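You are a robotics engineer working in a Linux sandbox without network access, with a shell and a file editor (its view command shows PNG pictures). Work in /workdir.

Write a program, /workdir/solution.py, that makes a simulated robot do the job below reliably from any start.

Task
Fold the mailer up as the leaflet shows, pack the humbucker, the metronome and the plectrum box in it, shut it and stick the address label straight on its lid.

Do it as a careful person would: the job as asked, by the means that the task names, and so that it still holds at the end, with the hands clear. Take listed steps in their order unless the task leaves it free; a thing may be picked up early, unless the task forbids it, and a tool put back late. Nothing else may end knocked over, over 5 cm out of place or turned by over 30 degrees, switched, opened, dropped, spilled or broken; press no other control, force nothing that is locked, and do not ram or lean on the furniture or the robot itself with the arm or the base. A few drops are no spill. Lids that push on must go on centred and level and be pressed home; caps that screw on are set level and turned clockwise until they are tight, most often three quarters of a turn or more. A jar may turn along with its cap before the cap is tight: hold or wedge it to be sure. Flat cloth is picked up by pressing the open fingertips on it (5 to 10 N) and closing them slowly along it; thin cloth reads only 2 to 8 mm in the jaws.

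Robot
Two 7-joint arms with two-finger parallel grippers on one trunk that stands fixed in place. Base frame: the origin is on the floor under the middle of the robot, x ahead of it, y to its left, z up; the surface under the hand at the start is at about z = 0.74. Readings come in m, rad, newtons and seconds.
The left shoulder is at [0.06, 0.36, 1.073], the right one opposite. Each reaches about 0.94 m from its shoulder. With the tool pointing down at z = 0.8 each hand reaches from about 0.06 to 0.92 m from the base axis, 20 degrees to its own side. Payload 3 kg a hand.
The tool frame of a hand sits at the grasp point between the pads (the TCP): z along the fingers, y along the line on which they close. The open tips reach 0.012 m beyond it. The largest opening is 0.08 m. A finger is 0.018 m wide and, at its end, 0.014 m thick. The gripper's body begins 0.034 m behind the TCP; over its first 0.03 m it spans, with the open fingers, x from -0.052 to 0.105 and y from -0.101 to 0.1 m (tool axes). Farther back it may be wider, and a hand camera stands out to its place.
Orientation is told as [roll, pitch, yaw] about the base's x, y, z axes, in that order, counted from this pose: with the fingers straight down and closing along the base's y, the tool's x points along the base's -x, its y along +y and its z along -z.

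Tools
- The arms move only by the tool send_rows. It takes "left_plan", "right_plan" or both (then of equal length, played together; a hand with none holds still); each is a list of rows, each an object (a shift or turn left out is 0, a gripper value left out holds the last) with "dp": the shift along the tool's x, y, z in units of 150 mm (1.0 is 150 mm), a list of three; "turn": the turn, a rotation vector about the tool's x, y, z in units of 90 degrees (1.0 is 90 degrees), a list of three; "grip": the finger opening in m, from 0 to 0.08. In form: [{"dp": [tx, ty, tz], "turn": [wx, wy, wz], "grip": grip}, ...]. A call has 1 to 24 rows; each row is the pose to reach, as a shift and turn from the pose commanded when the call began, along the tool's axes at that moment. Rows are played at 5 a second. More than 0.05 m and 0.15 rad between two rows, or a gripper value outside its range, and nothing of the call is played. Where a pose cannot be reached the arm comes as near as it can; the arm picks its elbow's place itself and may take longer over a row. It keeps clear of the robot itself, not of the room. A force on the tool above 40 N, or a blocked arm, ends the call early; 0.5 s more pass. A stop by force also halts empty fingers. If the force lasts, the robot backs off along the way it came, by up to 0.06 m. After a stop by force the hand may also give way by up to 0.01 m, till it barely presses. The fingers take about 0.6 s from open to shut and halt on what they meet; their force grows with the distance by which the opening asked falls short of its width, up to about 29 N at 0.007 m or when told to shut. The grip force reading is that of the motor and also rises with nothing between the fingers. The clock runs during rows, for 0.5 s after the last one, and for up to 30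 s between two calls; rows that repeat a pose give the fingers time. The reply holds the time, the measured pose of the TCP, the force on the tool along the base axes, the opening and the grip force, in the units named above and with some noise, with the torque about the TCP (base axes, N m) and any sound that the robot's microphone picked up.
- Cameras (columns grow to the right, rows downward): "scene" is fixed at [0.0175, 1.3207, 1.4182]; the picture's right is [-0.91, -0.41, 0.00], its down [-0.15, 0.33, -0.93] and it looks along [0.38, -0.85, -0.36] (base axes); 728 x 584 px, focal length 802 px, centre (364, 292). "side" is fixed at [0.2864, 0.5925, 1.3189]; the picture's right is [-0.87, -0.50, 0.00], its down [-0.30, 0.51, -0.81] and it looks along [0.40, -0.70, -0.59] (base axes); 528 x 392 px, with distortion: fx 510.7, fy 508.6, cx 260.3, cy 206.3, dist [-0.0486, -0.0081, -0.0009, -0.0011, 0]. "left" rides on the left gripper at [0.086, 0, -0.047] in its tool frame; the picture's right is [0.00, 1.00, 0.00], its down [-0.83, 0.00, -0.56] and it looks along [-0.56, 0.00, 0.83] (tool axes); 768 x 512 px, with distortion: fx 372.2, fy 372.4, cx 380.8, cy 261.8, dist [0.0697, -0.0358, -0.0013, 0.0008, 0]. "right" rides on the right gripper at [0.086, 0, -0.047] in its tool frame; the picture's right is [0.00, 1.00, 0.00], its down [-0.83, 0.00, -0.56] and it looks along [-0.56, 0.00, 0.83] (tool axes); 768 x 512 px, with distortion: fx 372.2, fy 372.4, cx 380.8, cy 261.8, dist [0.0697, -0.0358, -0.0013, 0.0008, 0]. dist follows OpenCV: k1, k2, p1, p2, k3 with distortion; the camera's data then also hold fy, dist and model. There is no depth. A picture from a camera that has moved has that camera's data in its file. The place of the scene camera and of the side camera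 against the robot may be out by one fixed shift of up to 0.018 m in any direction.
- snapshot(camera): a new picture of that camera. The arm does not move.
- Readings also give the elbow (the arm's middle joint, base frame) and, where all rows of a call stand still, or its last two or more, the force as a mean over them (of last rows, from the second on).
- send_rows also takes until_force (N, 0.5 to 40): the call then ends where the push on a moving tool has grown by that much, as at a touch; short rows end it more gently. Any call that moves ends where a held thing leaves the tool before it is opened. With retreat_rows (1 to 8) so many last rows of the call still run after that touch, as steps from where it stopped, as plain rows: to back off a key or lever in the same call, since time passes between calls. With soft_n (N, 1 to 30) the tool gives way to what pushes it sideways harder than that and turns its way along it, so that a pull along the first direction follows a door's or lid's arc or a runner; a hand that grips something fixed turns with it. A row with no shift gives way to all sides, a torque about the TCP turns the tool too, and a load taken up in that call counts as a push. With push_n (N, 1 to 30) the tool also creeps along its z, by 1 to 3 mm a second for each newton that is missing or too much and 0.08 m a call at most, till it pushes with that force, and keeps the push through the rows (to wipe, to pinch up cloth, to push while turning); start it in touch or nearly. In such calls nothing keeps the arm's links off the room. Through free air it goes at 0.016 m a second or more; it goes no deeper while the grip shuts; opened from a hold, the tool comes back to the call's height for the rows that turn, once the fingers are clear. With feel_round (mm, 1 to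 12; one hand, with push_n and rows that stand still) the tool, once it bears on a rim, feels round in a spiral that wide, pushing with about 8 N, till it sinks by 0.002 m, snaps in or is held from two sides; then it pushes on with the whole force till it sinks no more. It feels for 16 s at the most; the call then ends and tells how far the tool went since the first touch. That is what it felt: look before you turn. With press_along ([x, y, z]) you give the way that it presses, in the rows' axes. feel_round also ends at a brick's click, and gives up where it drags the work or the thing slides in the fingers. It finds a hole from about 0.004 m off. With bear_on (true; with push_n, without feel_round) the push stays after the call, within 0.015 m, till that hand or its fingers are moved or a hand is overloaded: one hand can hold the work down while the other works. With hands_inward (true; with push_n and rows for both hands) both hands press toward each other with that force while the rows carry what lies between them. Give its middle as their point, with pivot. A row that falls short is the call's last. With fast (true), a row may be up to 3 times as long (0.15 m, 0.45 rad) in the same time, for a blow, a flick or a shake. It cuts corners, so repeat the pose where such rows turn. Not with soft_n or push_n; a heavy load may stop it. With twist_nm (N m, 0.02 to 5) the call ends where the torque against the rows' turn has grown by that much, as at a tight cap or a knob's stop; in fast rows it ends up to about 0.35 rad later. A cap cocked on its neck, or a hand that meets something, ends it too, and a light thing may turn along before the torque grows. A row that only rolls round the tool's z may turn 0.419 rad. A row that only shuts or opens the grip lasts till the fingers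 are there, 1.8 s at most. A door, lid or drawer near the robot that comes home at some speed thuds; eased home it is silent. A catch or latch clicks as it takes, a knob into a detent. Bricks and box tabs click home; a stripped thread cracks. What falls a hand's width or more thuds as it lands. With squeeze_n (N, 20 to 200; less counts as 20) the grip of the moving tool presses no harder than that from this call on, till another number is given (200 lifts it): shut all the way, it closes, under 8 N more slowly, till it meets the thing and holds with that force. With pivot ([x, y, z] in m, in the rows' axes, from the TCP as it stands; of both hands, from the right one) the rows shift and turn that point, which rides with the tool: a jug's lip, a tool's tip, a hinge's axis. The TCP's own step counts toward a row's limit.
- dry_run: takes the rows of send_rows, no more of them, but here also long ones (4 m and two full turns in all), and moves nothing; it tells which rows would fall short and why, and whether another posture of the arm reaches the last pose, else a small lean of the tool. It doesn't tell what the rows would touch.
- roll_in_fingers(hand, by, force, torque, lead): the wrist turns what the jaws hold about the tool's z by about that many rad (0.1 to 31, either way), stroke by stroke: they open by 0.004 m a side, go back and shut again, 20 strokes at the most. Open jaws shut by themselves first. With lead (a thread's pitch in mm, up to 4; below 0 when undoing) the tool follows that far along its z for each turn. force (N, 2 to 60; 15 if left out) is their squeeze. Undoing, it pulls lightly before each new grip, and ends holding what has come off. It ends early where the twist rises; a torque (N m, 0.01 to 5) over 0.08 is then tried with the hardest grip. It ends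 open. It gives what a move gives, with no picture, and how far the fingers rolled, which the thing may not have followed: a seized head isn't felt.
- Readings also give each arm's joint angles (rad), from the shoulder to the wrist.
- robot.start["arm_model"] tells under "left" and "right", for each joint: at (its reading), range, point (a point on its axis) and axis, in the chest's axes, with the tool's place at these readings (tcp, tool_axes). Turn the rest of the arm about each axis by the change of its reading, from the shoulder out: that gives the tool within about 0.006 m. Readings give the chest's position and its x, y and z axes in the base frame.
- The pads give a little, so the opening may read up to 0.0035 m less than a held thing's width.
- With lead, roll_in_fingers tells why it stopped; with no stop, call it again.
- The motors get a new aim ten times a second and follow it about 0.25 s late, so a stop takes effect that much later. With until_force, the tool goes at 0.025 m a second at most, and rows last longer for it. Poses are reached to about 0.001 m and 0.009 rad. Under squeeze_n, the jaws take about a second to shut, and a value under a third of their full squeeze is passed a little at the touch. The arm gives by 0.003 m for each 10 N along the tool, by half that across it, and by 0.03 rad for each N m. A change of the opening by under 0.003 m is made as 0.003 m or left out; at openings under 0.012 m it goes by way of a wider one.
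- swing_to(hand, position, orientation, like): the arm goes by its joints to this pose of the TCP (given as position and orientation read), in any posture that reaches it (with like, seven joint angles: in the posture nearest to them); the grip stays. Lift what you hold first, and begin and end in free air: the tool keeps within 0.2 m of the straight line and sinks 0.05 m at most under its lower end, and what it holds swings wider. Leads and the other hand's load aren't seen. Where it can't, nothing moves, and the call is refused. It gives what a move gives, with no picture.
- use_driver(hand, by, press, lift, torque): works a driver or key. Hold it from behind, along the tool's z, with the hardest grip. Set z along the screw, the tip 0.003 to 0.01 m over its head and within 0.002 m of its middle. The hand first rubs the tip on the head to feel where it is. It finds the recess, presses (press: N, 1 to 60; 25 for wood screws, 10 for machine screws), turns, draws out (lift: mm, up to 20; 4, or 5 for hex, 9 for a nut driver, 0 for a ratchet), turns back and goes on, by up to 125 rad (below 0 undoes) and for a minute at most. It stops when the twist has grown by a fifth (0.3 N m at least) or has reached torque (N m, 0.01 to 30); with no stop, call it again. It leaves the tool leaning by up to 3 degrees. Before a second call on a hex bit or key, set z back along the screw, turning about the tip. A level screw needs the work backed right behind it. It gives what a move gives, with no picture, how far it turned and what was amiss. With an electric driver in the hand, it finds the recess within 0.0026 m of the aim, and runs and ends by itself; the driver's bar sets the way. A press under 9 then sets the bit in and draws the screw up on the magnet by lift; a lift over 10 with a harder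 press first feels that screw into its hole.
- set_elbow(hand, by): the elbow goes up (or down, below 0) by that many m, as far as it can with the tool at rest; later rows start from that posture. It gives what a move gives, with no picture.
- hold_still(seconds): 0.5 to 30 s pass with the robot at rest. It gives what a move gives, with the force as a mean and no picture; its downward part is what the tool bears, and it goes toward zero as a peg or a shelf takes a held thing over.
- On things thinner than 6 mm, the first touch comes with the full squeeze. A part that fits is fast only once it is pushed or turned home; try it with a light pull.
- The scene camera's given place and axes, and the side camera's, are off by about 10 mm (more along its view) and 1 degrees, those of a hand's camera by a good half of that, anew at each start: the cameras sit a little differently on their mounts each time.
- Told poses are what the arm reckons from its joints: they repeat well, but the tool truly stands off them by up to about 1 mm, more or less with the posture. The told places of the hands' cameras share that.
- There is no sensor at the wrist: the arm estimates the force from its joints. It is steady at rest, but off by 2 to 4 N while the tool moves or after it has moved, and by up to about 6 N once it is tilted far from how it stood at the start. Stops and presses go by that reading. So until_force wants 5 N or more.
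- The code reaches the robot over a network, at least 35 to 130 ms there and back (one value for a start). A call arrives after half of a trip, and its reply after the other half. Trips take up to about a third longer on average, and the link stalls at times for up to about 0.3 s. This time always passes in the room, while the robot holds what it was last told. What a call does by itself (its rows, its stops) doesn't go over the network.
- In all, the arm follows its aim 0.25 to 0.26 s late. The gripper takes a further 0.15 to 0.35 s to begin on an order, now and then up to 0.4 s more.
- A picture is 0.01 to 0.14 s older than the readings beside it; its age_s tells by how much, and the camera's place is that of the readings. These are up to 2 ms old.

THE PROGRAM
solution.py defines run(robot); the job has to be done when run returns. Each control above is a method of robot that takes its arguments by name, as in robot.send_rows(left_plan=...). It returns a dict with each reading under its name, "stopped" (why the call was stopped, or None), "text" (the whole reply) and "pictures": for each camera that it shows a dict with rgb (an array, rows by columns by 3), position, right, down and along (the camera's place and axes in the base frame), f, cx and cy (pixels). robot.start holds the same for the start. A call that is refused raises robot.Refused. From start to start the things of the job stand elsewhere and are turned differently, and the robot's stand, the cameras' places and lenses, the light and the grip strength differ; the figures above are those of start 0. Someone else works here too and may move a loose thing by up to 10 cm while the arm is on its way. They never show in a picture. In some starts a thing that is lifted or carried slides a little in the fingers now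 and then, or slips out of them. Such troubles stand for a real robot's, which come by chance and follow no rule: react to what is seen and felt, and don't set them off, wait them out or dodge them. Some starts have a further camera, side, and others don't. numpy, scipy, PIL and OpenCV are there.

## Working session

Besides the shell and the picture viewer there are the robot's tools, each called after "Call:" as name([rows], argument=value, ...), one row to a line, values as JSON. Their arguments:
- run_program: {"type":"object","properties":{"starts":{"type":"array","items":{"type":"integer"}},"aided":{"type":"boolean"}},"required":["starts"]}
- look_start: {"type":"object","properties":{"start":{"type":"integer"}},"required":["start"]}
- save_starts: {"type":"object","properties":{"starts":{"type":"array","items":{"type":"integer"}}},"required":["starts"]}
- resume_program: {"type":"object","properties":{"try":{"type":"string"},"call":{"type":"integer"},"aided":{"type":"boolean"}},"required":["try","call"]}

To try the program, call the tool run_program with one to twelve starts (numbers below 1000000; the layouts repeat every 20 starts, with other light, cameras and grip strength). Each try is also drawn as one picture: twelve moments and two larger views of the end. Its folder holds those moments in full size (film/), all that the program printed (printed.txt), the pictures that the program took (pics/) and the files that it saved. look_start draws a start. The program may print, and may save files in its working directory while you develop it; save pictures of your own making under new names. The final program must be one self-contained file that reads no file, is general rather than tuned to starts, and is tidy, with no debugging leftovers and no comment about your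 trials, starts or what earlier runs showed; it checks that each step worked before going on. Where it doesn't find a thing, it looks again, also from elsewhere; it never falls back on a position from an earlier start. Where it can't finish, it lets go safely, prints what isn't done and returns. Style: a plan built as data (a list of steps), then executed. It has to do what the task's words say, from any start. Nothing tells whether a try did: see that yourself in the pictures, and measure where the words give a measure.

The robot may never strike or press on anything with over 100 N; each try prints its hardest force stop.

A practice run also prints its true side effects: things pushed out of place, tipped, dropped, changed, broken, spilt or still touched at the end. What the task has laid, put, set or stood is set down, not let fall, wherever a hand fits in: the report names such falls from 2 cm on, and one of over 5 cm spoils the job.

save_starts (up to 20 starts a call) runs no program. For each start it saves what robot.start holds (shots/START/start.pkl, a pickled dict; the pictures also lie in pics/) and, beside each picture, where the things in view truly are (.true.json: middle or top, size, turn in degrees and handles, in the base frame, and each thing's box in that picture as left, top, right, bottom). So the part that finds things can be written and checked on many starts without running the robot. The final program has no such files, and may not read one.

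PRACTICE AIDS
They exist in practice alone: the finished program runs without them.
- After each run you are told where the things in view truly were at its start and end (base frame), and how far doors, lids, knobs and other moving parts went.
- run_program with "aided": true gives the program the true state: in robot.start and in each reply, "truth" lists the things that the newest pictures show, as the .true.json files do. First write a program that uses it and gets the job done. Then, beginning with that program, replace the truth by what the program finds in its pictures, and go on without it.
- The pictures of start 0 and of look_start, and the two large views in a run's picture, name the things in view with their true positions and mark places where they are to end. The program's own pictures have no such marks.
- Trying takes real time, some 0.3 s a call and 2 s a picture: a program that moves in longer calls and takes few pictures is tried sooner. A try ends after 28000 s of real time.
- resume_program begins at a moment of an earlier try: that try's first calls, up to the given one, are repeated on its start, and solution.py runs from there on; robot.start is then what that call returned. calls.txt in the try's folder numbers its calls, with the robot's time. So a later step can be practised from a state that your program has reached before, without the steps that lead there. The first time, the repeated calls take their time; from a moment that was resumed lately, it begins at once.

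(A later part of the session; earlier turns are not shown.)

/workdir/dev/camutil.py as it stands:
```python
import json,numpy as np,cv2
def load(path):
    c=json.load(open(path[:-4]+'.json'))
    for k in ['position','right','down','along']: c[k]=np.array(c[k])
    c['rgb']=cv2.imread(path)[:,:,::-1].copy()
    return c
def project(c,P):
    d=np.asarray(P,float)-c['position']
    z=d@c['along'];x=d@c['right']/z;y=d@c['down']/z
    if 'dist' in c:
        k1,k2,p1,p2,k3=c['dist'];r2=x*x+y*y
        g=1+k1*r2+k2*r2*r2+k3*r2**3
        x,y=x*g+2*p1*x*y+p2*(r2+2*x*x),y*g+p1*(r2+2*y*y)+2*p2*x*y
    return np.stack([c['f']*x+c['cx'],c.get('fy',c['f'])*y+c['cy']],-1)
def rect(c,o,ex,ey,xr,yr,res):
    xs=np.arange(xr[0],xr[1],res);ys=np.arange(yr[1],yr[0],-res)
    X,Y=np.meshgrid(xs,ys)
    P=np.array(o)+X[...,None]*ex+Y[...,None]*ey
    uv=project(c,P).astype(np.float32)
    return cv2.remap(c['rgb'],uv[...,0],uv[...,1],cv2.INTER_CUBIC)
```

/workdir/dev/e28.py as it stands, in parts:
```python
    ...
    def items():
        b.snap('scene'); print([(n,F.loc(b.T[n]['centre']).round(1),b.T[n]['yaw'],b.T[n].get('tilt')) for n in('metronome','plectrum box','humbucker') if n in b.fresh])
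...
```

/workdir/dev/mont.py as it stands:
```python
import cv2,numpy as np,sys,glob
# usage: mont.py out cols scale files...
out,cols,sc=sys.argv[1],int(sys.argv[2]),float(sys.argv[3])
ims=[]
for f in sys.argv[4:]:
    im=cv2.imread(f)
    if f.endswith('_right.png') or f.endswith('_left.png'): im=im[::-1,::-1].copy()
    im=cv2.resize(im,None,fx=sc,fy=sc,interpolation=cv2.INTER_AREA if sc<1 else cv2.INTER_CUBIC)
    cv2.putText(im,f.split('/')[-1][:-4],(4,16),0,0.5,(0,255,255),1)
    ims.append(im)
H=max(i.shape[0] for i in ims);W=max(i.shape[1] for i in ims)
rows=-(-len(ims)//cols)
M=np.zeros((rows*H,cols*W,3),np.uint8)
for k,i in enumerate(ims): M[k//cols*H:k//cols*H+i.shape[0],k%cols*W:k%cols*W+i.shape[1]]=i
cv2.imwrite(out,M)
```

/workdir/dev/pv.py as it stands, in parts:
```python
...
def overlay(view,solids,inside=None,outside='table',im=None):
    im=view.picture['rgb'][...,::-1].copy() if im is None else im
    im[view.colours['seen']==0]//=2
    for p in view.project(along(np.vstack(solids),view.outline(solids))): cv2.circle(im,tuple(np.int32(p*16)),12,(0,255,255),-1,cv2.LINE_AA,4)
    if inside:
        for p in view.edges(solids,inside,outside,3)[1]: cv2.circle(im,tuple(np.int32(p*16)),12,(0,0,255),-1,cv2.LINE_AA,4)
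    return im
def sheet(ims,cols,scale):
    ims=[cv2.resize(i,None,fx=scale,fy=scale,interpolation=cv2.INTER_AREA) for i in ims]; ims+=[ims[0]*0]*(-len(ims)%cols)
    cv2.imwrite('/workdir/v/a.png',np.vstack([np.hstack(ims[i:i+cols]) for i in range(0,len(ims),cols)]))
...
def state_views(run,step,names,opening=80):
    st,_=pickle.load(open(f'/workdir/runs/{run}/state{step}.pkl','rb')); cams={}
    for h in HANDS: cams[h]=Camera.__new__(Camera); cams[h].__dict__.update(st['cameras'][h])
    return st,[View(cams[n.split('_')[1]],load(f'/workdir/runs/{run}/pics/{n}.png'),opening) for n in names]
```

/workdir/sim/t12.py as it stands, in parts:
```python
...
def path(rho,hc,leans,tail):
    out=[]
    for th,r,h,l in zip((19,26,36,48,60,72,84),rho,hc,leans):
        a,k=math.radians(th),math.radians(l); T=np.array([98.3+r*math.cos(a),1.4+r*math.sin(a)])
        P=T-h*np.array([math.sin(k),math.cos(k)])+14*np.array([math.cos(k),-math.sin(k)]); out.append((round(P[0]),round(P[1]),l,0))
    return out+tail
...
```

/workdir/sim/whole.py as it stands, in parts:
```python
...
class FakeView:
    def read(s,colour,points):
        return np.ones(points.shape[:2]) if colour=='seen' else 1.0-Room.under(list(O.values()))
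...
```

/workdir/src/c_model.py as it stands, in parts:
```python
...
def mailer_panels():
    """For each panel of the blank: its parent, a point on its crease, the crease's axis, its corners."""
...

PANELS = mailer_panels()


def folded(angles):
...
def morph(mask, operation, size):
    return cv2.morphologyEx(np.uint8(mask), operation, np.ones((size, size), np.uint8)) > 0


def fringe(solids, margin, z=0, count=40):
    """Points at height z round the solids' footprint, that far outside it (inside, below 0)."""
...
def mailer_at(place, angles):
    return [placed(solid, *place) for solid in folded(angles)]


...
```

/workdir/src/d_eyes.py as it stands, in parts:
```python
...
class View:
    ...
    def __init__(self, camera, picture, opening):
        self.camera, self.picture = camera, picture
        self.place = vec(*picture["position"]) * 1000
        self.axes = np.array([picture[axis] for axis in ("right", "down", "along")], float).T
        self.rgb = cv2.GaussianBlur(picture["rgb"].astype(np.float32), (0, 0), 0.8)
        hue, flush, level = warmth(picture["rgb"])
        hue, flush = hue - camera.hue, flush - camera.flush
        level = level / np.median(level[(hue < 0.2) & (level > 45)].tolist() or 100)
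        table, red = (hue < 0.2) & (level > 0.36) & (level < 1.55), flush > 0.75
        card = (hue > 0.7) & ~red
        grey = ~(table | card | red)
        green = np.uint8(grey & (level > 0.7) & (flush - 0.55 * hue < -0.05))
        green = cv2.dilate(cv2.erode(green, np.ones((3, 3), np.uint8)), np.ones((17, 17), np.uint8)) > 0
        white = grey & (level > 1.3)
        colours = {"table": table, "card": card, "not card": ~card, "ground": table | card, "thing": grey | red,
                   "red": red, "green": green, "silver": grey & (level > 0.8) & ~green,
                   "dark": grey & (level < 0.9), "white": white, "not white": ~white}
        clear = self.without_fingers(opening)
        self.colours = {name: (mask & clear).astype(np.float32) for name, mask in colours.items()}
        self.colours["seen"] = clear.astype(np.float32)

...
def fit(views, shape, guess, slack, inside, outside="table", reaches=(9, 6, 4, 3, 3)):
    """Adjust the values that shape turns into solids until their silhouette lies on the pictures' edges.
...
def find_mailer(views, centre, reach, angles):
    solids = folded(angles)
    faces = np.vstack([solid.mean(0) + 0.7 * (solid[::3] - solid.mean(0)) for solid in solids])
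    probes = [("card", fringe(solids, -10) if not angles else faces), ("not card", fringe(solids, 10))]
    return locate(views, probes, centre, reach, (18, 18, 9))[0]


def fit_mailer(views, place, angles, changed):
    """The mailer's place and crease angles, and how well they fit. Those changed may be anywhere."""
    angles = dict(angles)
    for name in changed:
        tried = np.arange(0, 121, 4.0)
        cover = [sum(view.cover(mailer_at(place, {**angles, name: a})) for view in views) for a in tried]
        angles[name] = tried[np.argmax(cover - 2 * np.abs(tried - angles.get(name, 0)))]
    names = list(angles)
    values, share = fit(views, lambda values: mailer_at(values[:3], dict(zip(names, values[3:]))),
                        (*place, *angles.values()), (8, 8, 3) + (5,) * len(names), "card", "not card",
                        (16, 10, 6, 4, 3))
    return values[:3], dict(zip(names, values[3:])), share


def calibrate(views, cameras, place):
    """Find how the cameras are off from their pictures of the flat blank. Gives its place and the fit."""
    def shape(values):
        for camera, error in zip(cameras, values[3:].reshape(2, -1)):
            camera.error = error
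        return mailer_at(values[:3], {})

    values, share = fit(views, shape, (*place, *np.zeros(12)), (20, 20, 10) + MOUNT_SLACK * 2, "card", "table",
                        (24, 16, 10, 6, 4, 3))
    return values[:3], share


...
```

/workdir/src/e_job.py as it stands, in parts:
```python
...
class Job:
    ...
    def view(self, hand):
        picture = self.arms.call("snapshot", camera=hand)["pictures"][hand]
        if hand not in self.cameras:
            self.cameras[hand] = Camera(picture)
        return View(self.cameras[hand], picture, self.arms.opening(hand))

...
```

```bash
cd /workdir; cat > tr.sh <<'E'
#!/bin/bash
# tr.sh run from to [q]: trace lines
sed -n "$2,$3p" runs/$1/trace.txt | grep -v 'snapshot' | sed 's/  */ /g; s/\[ /[/g; s/send_rows //; s/ (the readings.*//; s/stopped in/STOP/' | if [ -z "$4" ]; then sed 's/ q\[[^]]*\]//g'; else cat; fi | cut -c1-260
E
chmod +x tr.sh; ./tr.sh 062_start13 65 71 q; ./tr.sh 062_start8 131 140;  ./tr.sh 062_start8 170 235 | cut -c1-150; ls runs/062_start8/pics | grep png | tail -16 | tr '\n' ' '
```

```text
66 lay_out_blank/move t=83.9 L p[654.5 137.8 755.6] F[0.4 0.7 0.7] w0.0 q[-2.02, -1.03, 2.31, 1.77, 1.02, 0.84, -0.22] R p[376.1 -92.6 755.5] F[-0.3 -0.7 0.8] w0.0 q[0.57, 0.4, 0.08, 2.62, -0.23, 0.12, 0.88] 
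67 lay_out_blank/move t=85.1 L p[654.3 137.9 753.4] F[-0.8 1.4 0.4] w0.0 q[-2.02, -1.04, 2.31, 1.77, 1.03, 0.84, -0.22] R p[376.4 -92.4 752.8] F[0. -0.2 0.8] w0.0 q[0.58, 0.4, 0.07, 2.62, -0.23, 0.12, 0.88] 
68 lay_out_blank/move t=89.1 L p[502.7 201.3 754.2] F[1.1 7.6 1.2] w0.0 q[-1.78, -0.77, 2.29, 2.34, 1.2, 0.58, -0.46] R p[338.5 -106.8 751.6] F[-5.7 -6.3 -0.4] w8.7 q[0.59, 0.37, 0.08, 2.72, -0.24, 0.07, 0.88] STOP row 17 (right hand): the force on the tool pa
69 back_off t=90.4 L p[503.7 202.1 757. ] F[3.9 6.5 -1. ] w12.6 q[-1.78, -0.76, 2.28, 2.34, 1.2, 0.58, -0.46] R p[339. -107.2 751.1] F[-4. -6.9 0.7] w0.0 q[0.61, 0.37, 0.06, 2.72, -0.24, 0.07, 0.89] 
70 back_off t=94.8 L p[502.7 199.5 1020. ] F[0.6 0.6 -0.9] w14.0 q[-0.99, -0.59, 1.26, 2.37, 0.64, 1.07, -0.13] R p[339.5 -105.6 751.2] F[-4.2 -3.1 1.1] w0.3 q[0.61, 0.37, 0.06, 2.72, -0.24, 0.07, 0.89] 
71 back_off t=96.0 L p[502.9 199.7 1019.6] F[0.7 0.9 -0.8] w14.0 q[-0.99, -0.59, 1.26, 2.37, 0.64, 1.07, -0.13] R p[340.1 -104.7 754.6] F[-1.4 -1.4 -0.8] w14.3 q[0.6, 0.36, 0.07, 2.72, -0.24, 0.08, 0.89] 
131 swing_to fold_end/pinch/swing t=235.6 L p[474.6 241.4 982.2] F[-2.1 -0.4 -0.1] w79.9 R p[407.5 -61.9 865.9] F[1. 0.3 0.5] w79.6 
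132 hold_still fold_end/pinch/swing/wait t=236.7 L p[474.6 241.3 982.2] F[-1.9 -0.3 0. ] w79.9 R p[407.4 -61.8 865.7] F[1.1 0.3 0.5] w79.6 
133 fold_end/pinch/swing t=238.1 L p[474.6 241.3 982.2] F[-1.7 -0.2 -0.2] w79.9 R p[407.2 -60.9 865.8] F[-0.4 0.7 0.8] w29.9 
134 fold_end/pinch t=239.5 L p[474.7 241.2 982.2] F[-1.4 -0.7 0.6] w79.9 R p[418.1 -27.9 785.1] F[-0.1 0.8 -0.1] w29.9 
135 fold_end/pinch/grip t=240.7 L p[474.6 241.3 982.2] F[-1.8 -0.6 0.6] w79.9 R p[417.7 -27.6 784.5] F[1. 1.2 0.4] w2.7 
136 fold_end/pinch t=241.7 L p[474.5 241.3 982.2] F[-1.7 -0.5 0.6] w79.9 R p[424.3 -26.8 784.9] F[0.3 1.1 3.6] w2.7 
137 fold_end/slide t=243.5 L p[509.5 209.8 982.1] F[-0.9 0.9 0.2] w79.9 R p[458.7 -57.1 784.8] F[1. -1.1 3.8] w2.7 
138 fold_end t=244.3 L p[509.4 209.8 982.3] F[-0.7 0.7 -0.2] w79.9 R p[458.9 -57.1 784.8] F[-2.3 -1.1 17.3] w2.7 
139 fold_end/fold_front_ear t=249.7 L p[490.7 157.8 779.6] F[-1.7 3.6 0.6] w79.6 R p[459.4 -57.2 784.8] F[-0.3 0.3 16.1] w2.7 
140 fold_end/fold_front_ear t=250.9 L p[486.7 133.1 779.3] F[-0.4 0.7 0.6] w79.9 R p[459.2 -57.3 784.8] F[-1.1 0. 16.5] w2.7 
170 fold_end/square_up/unpinch/grip t=307.8 L p[491.7 101. 765. ] F[0.3 -0.8 7.7] w17.7 R p[458.4 -57.2 783.4] F[-0.4 -0.3 -0.1] w29.9 
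171 fold_end/square_up/unpinch t=309.4 L p[491.7 101.1 764.9] F[0.7 2. 8.3] w17.3 R p[435.5 -90.6 864.5] F[0.6 1.6 0.9] w29.9 
172 swing_to fold_end/square_up/unpinch/swing t=312.2 L p[491.7 101.2 764.8] F[0.3 0.4 7.6] w17.3 R p[509.7 -190.1 982.3] F[-0.9 0.2 0.7] w29.9 
173 hold_still fold_end/square_up/unpinch/swing/wait t=313.3 L p[491.7 101.3 764.8] F[0.2 0.3 7.8] w17.0 R p[509.7 -189.8 982.3] F[-0.9 0.3 0.6] w29.9
174 fold_end/square_up/unpinch/swing t=314.6 L p[491.7 101.4 764.8] F[0.2 0.2 7.7] w17.0 R p[510.3 -190.5 982.1] F[-0.1 -0.1 -0.4] w79.6 
175 fold_end/square_up t=319.8 L p[491.8 101.4 764.7] F[0.6 0.7 7.2] w16.7 R p[612.4 -17.3 941.8] F[2. 0.5 -0.4] w79.6 
176 fold_end/square_up t=322.0 L p[491.3 100.9 764.7] F[-0.7 -0.5 7.5] w16.7 R p[543.3 -17.6 951.3] F[2.3 -1.3 0.1] w79.9 
177 fold_end/square_up t=323.7 L p[490.2 104. 764.4] F[0.5 -2.2 5.8] w8.8 R p[543.1 -17.2 950.9] F[1.2 -0.1 0.4] w79.6 
178 fold_end/square_up t=324.9 L p[490.2 103.9 764.3] F[-3.5 -0.1 15.3] w8.8 R p[543. -17.3 951.1] F[1.5 -0.3 0.2] w79.6 
179 fold_end/square_up t=329.8 L p[490.6 103.9 764.2] F[-2.6 -0.5 14.4] w8.8 R p[509.9 -190.5 981.7] F[-0.6 1.1 0. ] w79.6 
180 swing_to fold_end/square_up/pinch/swing t=332.5 L p[490.9 104.2 764.1] F[-0.9 -0.8 15.4] w8.8 R p[440.7 -91. 866.1] F[0.6 0.2 0.3] w79.6 
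181 hold_still fold_end/square_up/pinch/swing/wait t=333.6 L p[491. 104.2 764.1] F[-2.6 -0.4 14.8] w8.8 R p[440.9 -91. 866.1] F[0.5 0.1 0.3] w79.6 
182 fold_end/square_up/pinch/swing t=335.0 L p[491.1 104.2 764.1] F[-2.3 -0.1 17.5] w8.8 R p[440.4 -91.1 865.4] F[-0.2 0. 0. ] w29.9 
183 fold_end/square_up/pinch t=336.4 L p[491.3 104.2 764. ] F[-2.1 -0.2 17.5] w8.8 R p[452.5 -58.8 784.7] F[0.5 -2.1 -0.9] w29.9 
184 fold_end/square_up/pinch/grip t=337.6 L p[491.4 104.2 764. ] F[-1. 0. 15.6] w8.8 R p[452.9 -58.5 784.5] F[1.4 0.2 -0.8] w2.7 
185 fold_end/square_up/pinch t=338.6 L p[491.4 104.3 764. ] F[-0.2 -0.3 14.3] w8.8 R p[458.7 -58.8 784.8] F[-2.9 -1.3 8.2] w2.7 
186 fold_end/square_up t=339.6 L p[491.4 104.3 764. ] F[0.3 0. 11.5] w8.8 R p[460.5 -58.6 784.8] F[-0.7 -3.8 9.8] w2.7 
187 fold_end/press_home t=340.8 L p[491.5 103.7 763.6] F[-1.4 1.6 13.1] w11.9 R p[460.7 -58.5 784.8] F[-1. -4. 10.5] w2.7 
188 fold_end/press_home t=342.0 L p[491.6 104.4 763.6] F[-2. 2.6 13.7] w8.8 R p[460.6 -58.3 784.8] F[-0.7 -2.7 10.8] w2.7 
189 fold_end/press_home t=343.2 L p[491.5 103.3 761.6] F[-2.2 1.9 13. ] w12.2 R p[460.6 -58.3 784.8] F[-0.9 -2.6 11. ] w2.7 heard: click
190 fold_end t=344.8 L p[490. 103.7 854.7] F[-1.2 -0.8 -1.9] w29.9 R p[460.6 -58.2 784.8] F[-0.7 -2.7 10.1] w2.7 
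191 swing_to fold_end/swing t=348.0 L p[510.3 210.3 981.8] F[-0.6 -0.7 -1.1] w29.9 R p[460.7 -58.2 784.8] F[-1.6 -3. 11.8] w2.7 
192 hold_still fold_end/swing/wait t=349.1 L p[510.3 210.3 981.9] F[-0.7 -0.6 -0.9] w29.9 R p[460.7 -58.1 784.8] F[-1.1 -2.5 10.7] w2.7 
193 fold_end/swing t=350.4 L p[509.8 209.7 981.9] F[-0.4 0.8 -0.1] w79.9 R p[460.7 -58.1 784.8] F[-1. -2.3 10.6] w2.7 
194 fold_end/unpinch t=351.2 L p[510. 209.7 981.9] F[-0.4 1.1 0.1] w79.9 R p[459.4 -58.3 785. ] F[2.3 -1.3 4.7] w2.7 
195 fold_end/unpinch/grip t=352.6 L p[510. 209.7 981.9] F[-0.4 1.1 0. ] w79.9 R p[459.1 -58.4 784.9] F[0.3 -1.6 -0.6] w29.9 
196 fold_end/unpinch t=354.1 L p[509.9 209.4 981.9] F[0.1 1.1 0.2] w79.9 R p[452.2 -91.8 866.5] F[0.4 -0.3 -0.1] w29.9 
197 swing_to fold_end/unpinch/swing t=356.6 L p[510. 209.5 981.9] F[-0.1 1.4 0. ] w79.9 R p[510. -190.1 982.5] F[0.7 0.6 -0.1] w29.9 
198 hold_still fold_end/unpinch/swing/wait t=357.7 L p[510. 209.6 981.9] F[-0.1 1.6 -0.2] w79.9 R p[509.9 -189.7 982.2] F[0.6 0.8 0. ] w29.9 
199 fold_end/unpinch/swing t=359.2 L p[510. 209.7 981.9] F[0.1 1.6 0. ] w79.9 R p[510. -190.4 982.2] F[-0.2 -0.5 0.6] w79.9 
200 look/views_from t=360.0 L p[510. 209.7 981.9] F[-0.1 1.6 -0.1] w79.9 R p[510. -190.4 982.2] F[-0.1 -0.5 0.6] w79.9 
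201 hold_still look/views_from/wait t=361.1 L p[510. 209.7 981.9] F[0. 1.8 -0.1] w79.9 R p[510. -190.4 982.2] F[-0.2 -0.5 0.5] w79.9 
204 swing_to fold_end/pinch/swing t=364.1 L p[467.3 111.8 866.8] F[-1.2 0.8 -1. ] w79.9 R p[509.9 -190.5 982.2] F[-0.2 1.3 0.6] w79.9 
205 hold_still fold_end/pinch/swing/wait t=365.2 L p[467.2 111.8 866.7] F[-1.4 0.9 -1.2] w79.9 R p[510. -190.4 982.2] F[-0.2 1.3 0.6] w79.9 
206 fold_end/pinch/swing t=366.6 L p[468.5 110.7 866.3] F[-1.7 0.2 -1.9] w29.6 R p[510.1 -190.4 982.2] F[-0.2 1.3 0.6] w79.9 
207 fold_end/pinch t=368.1 L p[470.4 98. 840.9] F[-1.9 0.6 5.2] w29.6 R p[509.6 -190.1 982.5] F[-0.6 1. 1.1] w79.9 STOP row 3 (left hand): the force o
208 back_off t=369.4 L p[469.7 98.3 844.9] F[-1.3 -0.3 2.8] w43.5 R p[509.7 -190. 982.4] F[-0.6 1. 1. ] w79.9 
209 back_off t=372.6 L p[472.9 121.7 1020.1] F[-1.2 0.1 -2. ] w43.5 R p[509.8 -190.1 982.3] F[0.4 0.4 1.3] w79.9 
210 back_off t=373.4 L p[472.9 121.5 1019.9] F[-1.3 0.3 -1.6] w43.5 R p[509.7 -190. 985.5] F[-0.2 1.1 0.1] w79.9 
211 back_off t=375.2 L p[472.8 121.5 1019.9] F[-1.2 0.3 -1.7] w43.5 R p[509.8 -189.5 1051.8] F[-0.2 1. -1.5] w79.9 
212 swing_to back_off/swing t=378.2 L p[450.4 240.3 1041.7] F[-1. -1.5 -1.3] w43.5 R p[509.9 -189.5 1051.7] F[-1.8 0.4 -0.4] w79.9 
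213 hold_still back_off/swing/wait t=379.3 L p[450.3 239.9 1041.6] F[-1.1 -1. -1.1] w43.5 R p[509.8 -189.5 1051.8] F[-1.8 0.5 -0.4] w79.9 
214 back_off/swing t=380.6 L p[450.3 239.9 1041.6] F[-0.8 -1.2 -1.1] w79.6 R p[509.8 -189.5 1051.7] F[-1.9 0.5 -0.4] w79.9 
215 swing_to back_off/swing t=383.6 L p[449.9 240.2 1042. ] F[-1.3 -1. -0.8] w79.6 R p[449.9 -239.8 1041.8] F[0.6 0.2 0.9] w79.9 
216 hold_still back_off/swing/wait t=384.7 L p[449.7 240. 1042.3] F[-1.4 -0.8 -0.6] w79.6 R p[449.8 -239.8 1041.9] F[0.5 0.3 0.9] w79.9 
217 back_off/swing t=385.5 L p[449.7 240.1 1042.3] F[-1.3 -0.8 -0.8] w79.6 R p[449.9 -240.8 1042.2] F[-0.1 -0.8 0.8] w79.9 
218 look/views_from t=388.9 L p[510.6 209.8 982.3] F[-0.3 0.6 -0.4] w79.6 R p[510.7 -190.2 981.5] F[-0.8 0.4 -0.2] w79.9 
219 hold_still look/views_from/wait t=390.0 L p[510.6 210.6 982.2] F[-0.6 0.9 -0.8] w79.6 R p[510.6 -190.3 981.5] F[-0.7 0.4 -0.2] w79.9 
222 swing_to fold_end/pinch/swing t=393.0 L p[475.8 107.7 866.7] F[-1. 0.6 1. ] w79.6 R p[510.5 -190.4 981.5] F[-0.5 -0.2 1. ] w79.9 
223 hold_still fold_end/pinch/swing/wait t=394.1 L p[475.8 107.8 866.6] F[-1.1 0.6 0.8] w79.6 R p[510.6 -190.3 981.5] F[-0.3 -0.1 1. ] w79.9 
224 fold_end/pinch/swing t=395.7 L p[475.6 107.7 866.6] F[-1.2 -0.4 0.9] w29.9 R p[510.6 -190.3 981.5] F[-0.4 -0.2 0.9] w79.9 
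225 fold_end/pinch t=397.1 L p[468.3 75.6 784.8] F[-1. -0.6 -0.6] w29.9 R p[510.9 -189.8 981.8] F[1.7 0.4 0. ] w79.9 
226 fold_end/pinch/grip t=398.3 L p[468.1 75.3 784.9] F[-1.3 -0.5 -1.2] w0.0 R p[511. -189.9 981.7] F[1.5 0.2 0.4] w79.9 
227 fold_end/pinch t=399.1 L p[464.4 74.7 783.6] F[-1.3 -0.1 -1. ] w0.0 R p[511.1 -189.9 981.7] F[2.2 0.7 0.8] w79.9 
228 fold_end/slide t=401.7 L p[458.4 187.6 783.4] F[-0.9 0.4 -0.9] w0.0 R p[510.8 -80.3 981.4] F[1. -0.6 1.2] w79.9 
229 fold_end t=402.6 L p[458.4 187.4 778.2] F[-0.8 0.9 0. ] w0.0 R p[510.8 -80.7 981.4] F[1.5 -0.8 0.8] w79.9 
230 fold_end/fold_front_ear t=408.0 L p[458.5 187.3 778.1] F[-0.8 0. -0.3] w0.0 R p[490.8 -27.6 778.1] F[0.5 0.4 0.5] w79.9 
231 fold_end/fold_front_ear t=409.2 L p[458.5 187.3 778.1] F[-0.6 0.3 -0.1] w0.0 R p[486. -3.1 778.6] F[0.7 0.4 -0.7] w79.9 
232 hold_still fold_end/fold_front_ear/wait t=412.8 L p[458.5 187.3 778.1] F[-0.7 0.2 -0.3] w0.0 R p[486.2 -3.2 778.7] F[0.8 0.4 -0.7] w79.9 
233 fold_end/fold_front_ear t=414.6 L p[458.5 187.4 778. ] F[-0.7 0.1 -0.5] w0.0 R p[484.7 -47. 841.8] F[0.8 0.4 1.4] w79.9 
234 swing_to fold_end/fold_back_ear/swing t=418.8 L p[458.5 187.3 778.1] F[-1.1 0.3 -0.9] w0.0 R p[624. -57.3 866.3] F[-0.3 -1.3 0.5] w79.9 
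235 hold_still fold_end/fold_back_ear/swing/wait t=419.9 L p[458.5 187.3 778.1] F[-1.1 0.3 -0.8] w0.0 R p[624. -57.2 866.3] F[-0.3 -1.3 0.5] w79.9 
096_left.png 097_right.png 115_left.png 116_right.png 138_left.png 139_right.png 157_left.png 158_right.png 238_left.png 239_right.png 257_left.png 258_right.png 318_left.png 319_right.png 322_left.png 323_right.png 
```

View /workdir/runs/062_start13/film.png

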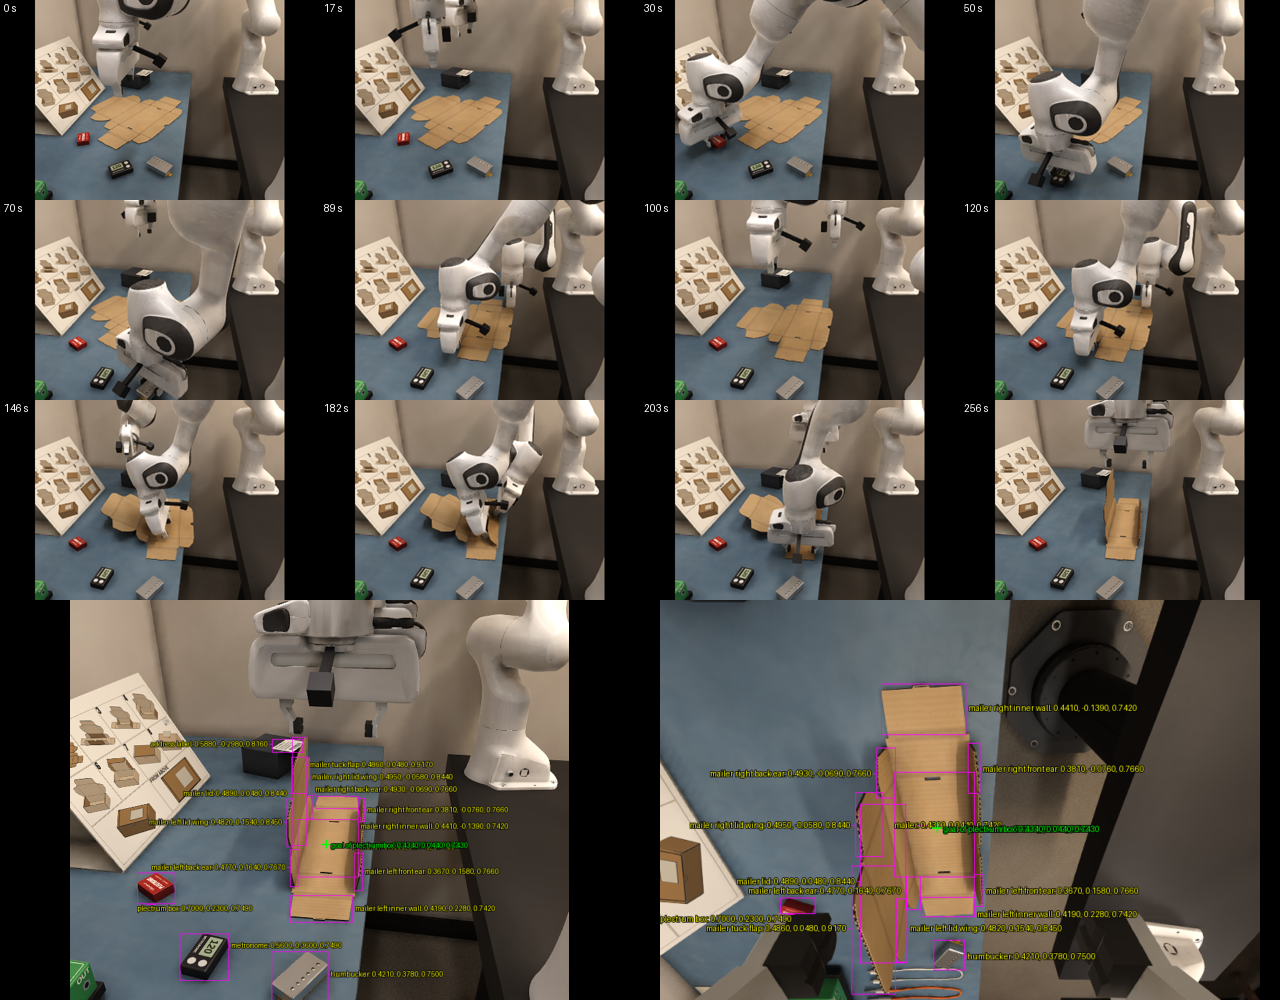

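```bash
cd /workdir; cat > /tmp/o.py <<'E'
exec(open('/workdir/dev/pv.py').read())
st,V=state_views('062_start8',6,['157_left','158_right','238_left','239_right'])
A={'back wall':82,'front wall':80,'lid':9}
B={'back wall':88,'front wall':90,'lid':6,**{'left '+k:90 for k in('front ear','back ear','outer wall','wall top','inner wall')}}
ims=[overlay(v,mailer_at((474.8,41.5,-89),A),'card','not card') for v in V[:2]]+[overlay(v,mailer_at((511,10,-90),B),'card','not card') for v in V[2:]]
sheet([i[30:,130:640] for i in ims],2,1.25)
E
python3 /tmp/o.py
```

```text
(no output)
```

View /workdir/v/a.png

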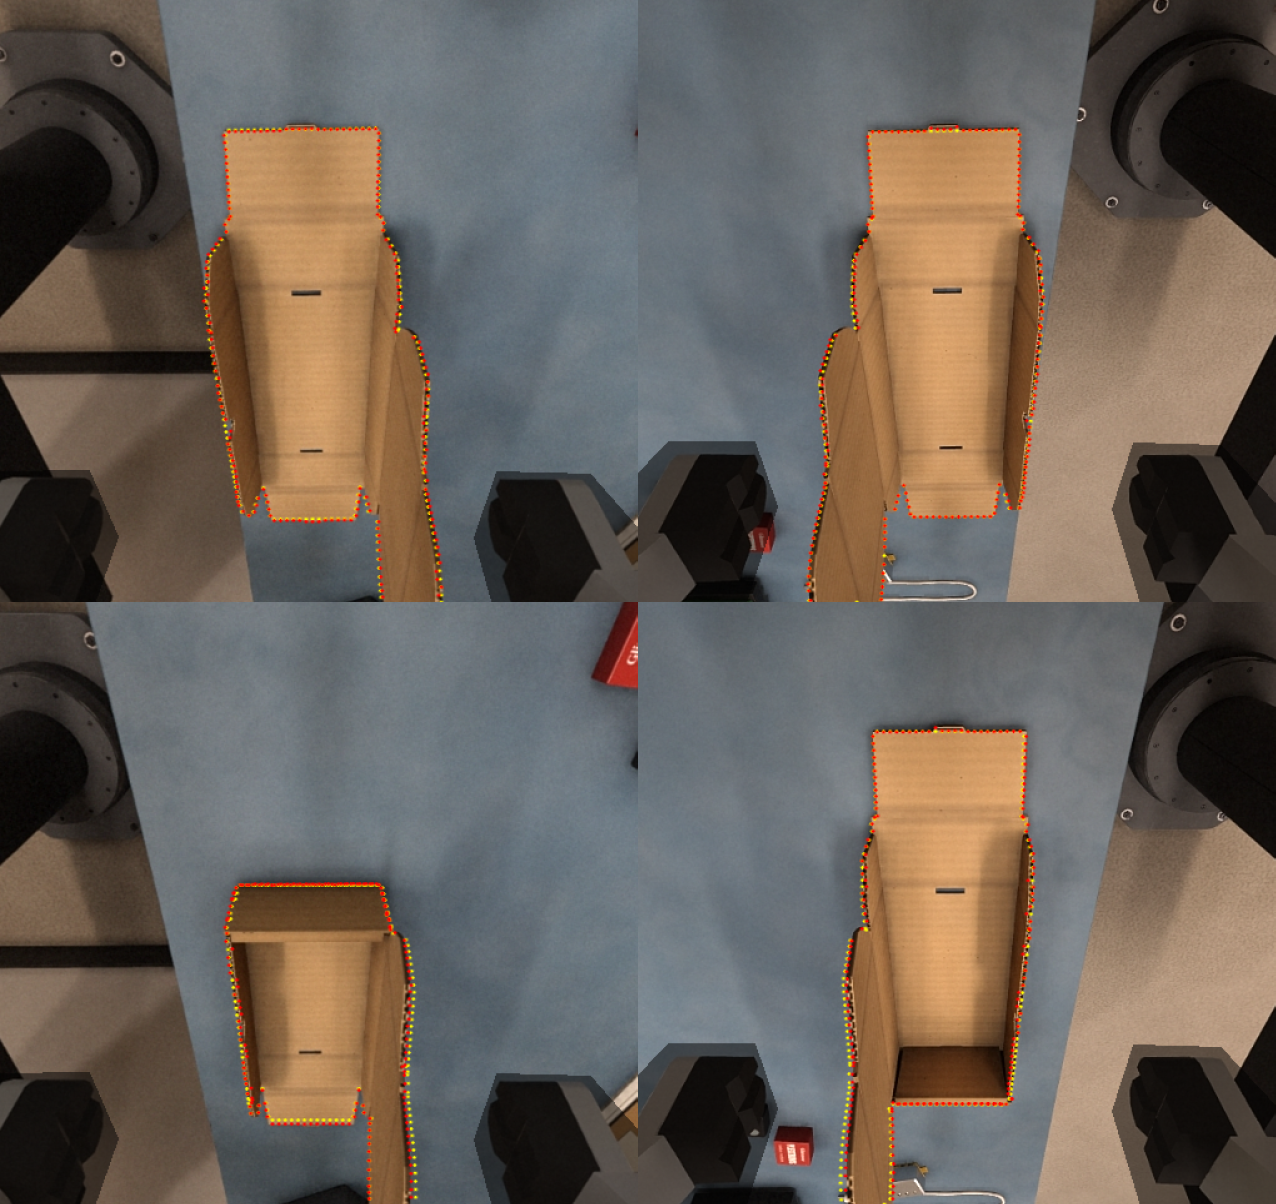

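```bash
cd /workdir; python3 dev/mont.py v/b.png 2 0.6 runs/062_start8/pics/{257_left,258_right,318_left,319_right}.png
```

```text
(no output)
```

View /workdir/v/b.png

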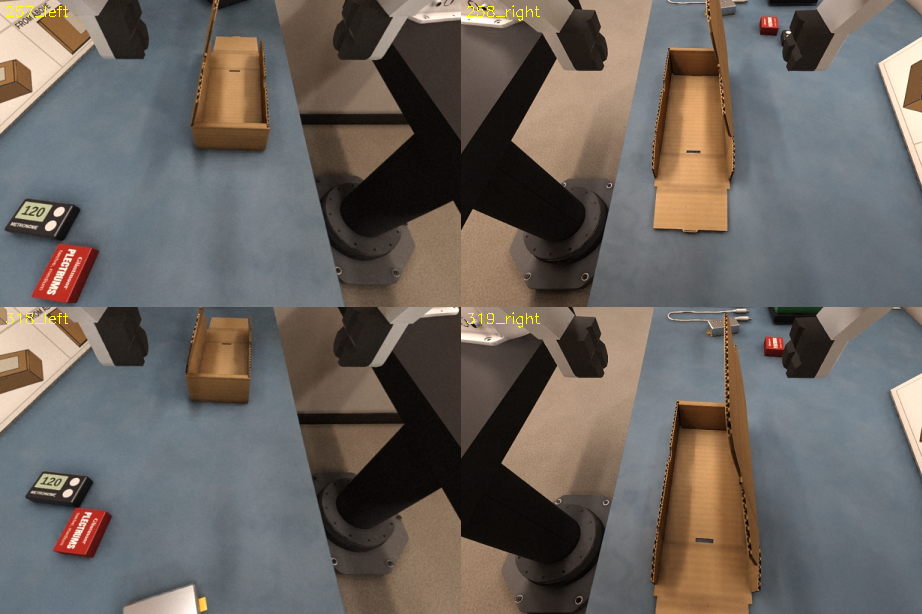

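```bash
cd /workdir; python3 - <<'E'
p='src/d_eyes.py'; s=open(p).read()
a=s.index("def fit_mailer("); b=s.index("def calibrate(")
s=s[:a]+'''def find_angles(views, place, angles, names):
    """The crease angles, with those named chosen anew from their whole range."""
    angles, tried = dict(angles), np.arange(0, 101, 4.0)
    for name in names:
        cover = [sum(view.cover(mailer_at(place, {**angles, name: a})) for view in views) for a in tried]
        angles[name] = tried[np.argmax(cover - 4 * np.abs(tried - angles.get(name, 0)))]
    return angles


def fit_mailer(views, place, angles):
    """The mailer's place and crease angles near those given, and how well they fit."""
    names = [name for name in angles if name in SPRINGY]
    values, share = fit(views, lambda values: mailer_at(values[:3], {**angles, **dict(zip(names, values[3:]))}),
                        (*place, *map(angles.get, names)), (8, 8, 3) + (4,) * len(names), "mailer", "not mailer",
                        (16, 10, 6, 4, 3))
    return values[:3], {**angles, **dict(zip(names, values[3:]))}, share


'''+s[b:]
s=s.replace('''        colours = {"table": table, "card": card, "not card": ~card,''','''        mailer = card | morph(card, cv2.MORPH_DILATE, 11) & ~table & (level < 0.6)      # its cut edges are dark
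        colours = {"table": table, "card": card, "mailer": mailer, "not mailer": ~mailer,''')
s=s.replace('("not card", fringe(solids, 10))','("not mailer", fringe(solids, 10))')
open(p,'w').write(s)
p='src/c_model.py'; s=open(p).read()
s=s.replace("PANELS = mailer_panels()\n",'PANELS = mailer_panels()\nSPRINGY = ("floor", "front wall", "back wall", "lid", "tuck flap", "left lid wing", "right lid wing")\n')
open(p,'w').write(s)
E
cat > /tmp/o.py <<'E'
exec(open('/workdir/dev/pv.py').read())
L={'left '+k:90 for k in('front ear','back ear','outer wall','wall top','inner wall')}
def pairs(run):
    N=[os.path.basename(f)[:-4] for f in sorted(glob.glob(f'/workdir/runs/{run}/pics/*.png'))]
    return [(a,b) for a,b in zip(N,N[1:]) if a.endswith('left') and b.endswith('right')]
C=[('062_start8',('138_left','139_right'),(471,42,-89),{'back wall':25,'front wall':80,'floor':25},'bw24 fw80'),
('062_start8',('157_left','158_right'),(475,41,-88.4),{'back wall':80,'front wall':80,'lid':8},'475,42,-89 bw82 fw80 l9'),
('062_start8',('238_left','239_right'),(510,10,-90),{'back wall':87,'front wall':88,'lid':8,**L},'511,10,-90 bw88 fw90 l6'),
('062_start8',('257_left','258_right'),(510,10,-90),{'back wall':87,'front wall':88,'lid':8,**L},'?'),
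('062_start1',pairs('062_start1')[-3],(523,41,-89),{'back wall':25,'front wall':80,'floor':25},'bw23 fw80'),
('062_start1',pairs('062_start1')[-2],(528,40,-88.6),{'back wall':80,'front wall':80,'lid':8},'527,41,-89 bw82 fw80 l9'),
('062_start1',pairs('062_start1')[-1],(528,40,-88.6),{'back wall':80,'front wall':80,'lid':8},'high'),
('062_start13',pairs('062_start13')[-3],(426,44,-87),{'back wall':25,'front wall':80,'floor':25},'bw24 fw80'),
('062_start13',pairs('062_start13')[-2],(430,44,-86.3),{'back wall':80,'front wall':80,'lid':8},'430,44,-87 bw81 fw80 l10'),
('062_start13',pairs('062_start13')[-1],(430,44,-86.3),{'back wall':80,'front wall':80,'lid':8},'high'),
('062_start5',pairs('062_start5')[-1],(320,43,-88),{'back wall':25,'front wall':80,'floor':25},'bw22 fw80'),
('062_start5',pairs('062_start5')[-5],(324,40,-89.6),{'back wall':34},'320,43,-88 bw24'),
('062_start5',pairs('062_start5')[-5],(324,40,-89.6),{'back wall':25},'320,43,-88 bw24'),
('062_start5',pairs('062_start5')[-6],(326,40,-90),{},'324,40,-90'),
]
ims=[]
for run,n,p,A,t in C:
    st,V=state_views(run,3,n); t0=time.time(); p,A,sh=fit_mailer(V,p,A); print(run,n,p.round(1),{k:round(v) for k,v in A.items() if k in SPRINGY},f'{sh:.2f} {time.time()-t0:.1f}s | {t}')
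E
python3 /tmp/o.py
```

```text
062_start8 ('138_left', '139_right') [474.8  41.2 -88.4] {'back wall': 25, 'front wall': 79, 'floor': 25} 0.94 0.2s | bw24 fw80
062_start8 ('157_left', '158_right') [474.6  41.2 -88.9] {'back wall': 82, 'front wall': 80, 'lid': 9} 0.91 0.2s | 475,42,-89 bw82 fw80 l9
062_start8 ('238_left', '239_right') [510.2  10.3 -89.9] {'back wall': 88, 'front wall': 94, 'lid': 7} 0.90 0.2s | 511,10,-90 bw88 fw90 l6
062_start8 ('257_left', '258_right') [513.9   5.1 -92.1] {'back wall': 90, 'front wall': 94, 'lid': 16} 0.90 0.3s | ?
062_start1 ('130_left', '131_right') [527.8  40.1 -88.6] {'back wall': 24, 'front wall': 79, 'floor': 24} 0.91 0.2s | bw23 fw80
062_start1 ('148_left', '149_right') [527.3  40.4 -89.1] {'back wall': 82, 'front wall': 81, 'lid': 9} 0.94 0.3s | 527,41,-89 bw82 fw80 l9
062_start1 ('152_left', '153_right') [527.8  40.4 -89.1] {'back wall': 82, 'front wall': 83, 'lid': 8} 0.89 0.2s | high
062_start13 ('150_left', '151_right') [430.3  43.7 -86.3] {'back wall': 25, 'front wall': 79, 'floor': 25} 0.88 0.3s | bw24 fw80
062_start13 ('167_left', '168_right') [430.6  44.  -86.6] {'back wall': 82, 'front wall': 84, 'lid': 9} 0.88 0.3s | 430,44,-87 bw81 fw80 l10
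062_start13 ('175_left', '176_right') [430.5  43.8 -86.6] {'back wall': 83, 'front wall': 83, 'lid': 8} 0.91 0.2s | high
062_start5 ('222_left', '223_right') [325.2  42.9 -88.2] {'back wall': 23, 'front wall': 80, 'floor': 23} 0.94 0.2s | bw22 fw80
062_start5 ('127_left', '128_right') [320.1  42.7 -88. ] {'back wall': 24} 0.80 0.2s | 320,43,-88 bw24
062_start5 ('127_left', '128_right') [320.1  42.7 -88. ] {'back wall': 24} 0.80 0.2s | 320,43,-88 bw24
062_start5 ('109_left', '110_right') [324.5  39.8 -89.6] {} 0.94 0.1s | 324,40,-90
```

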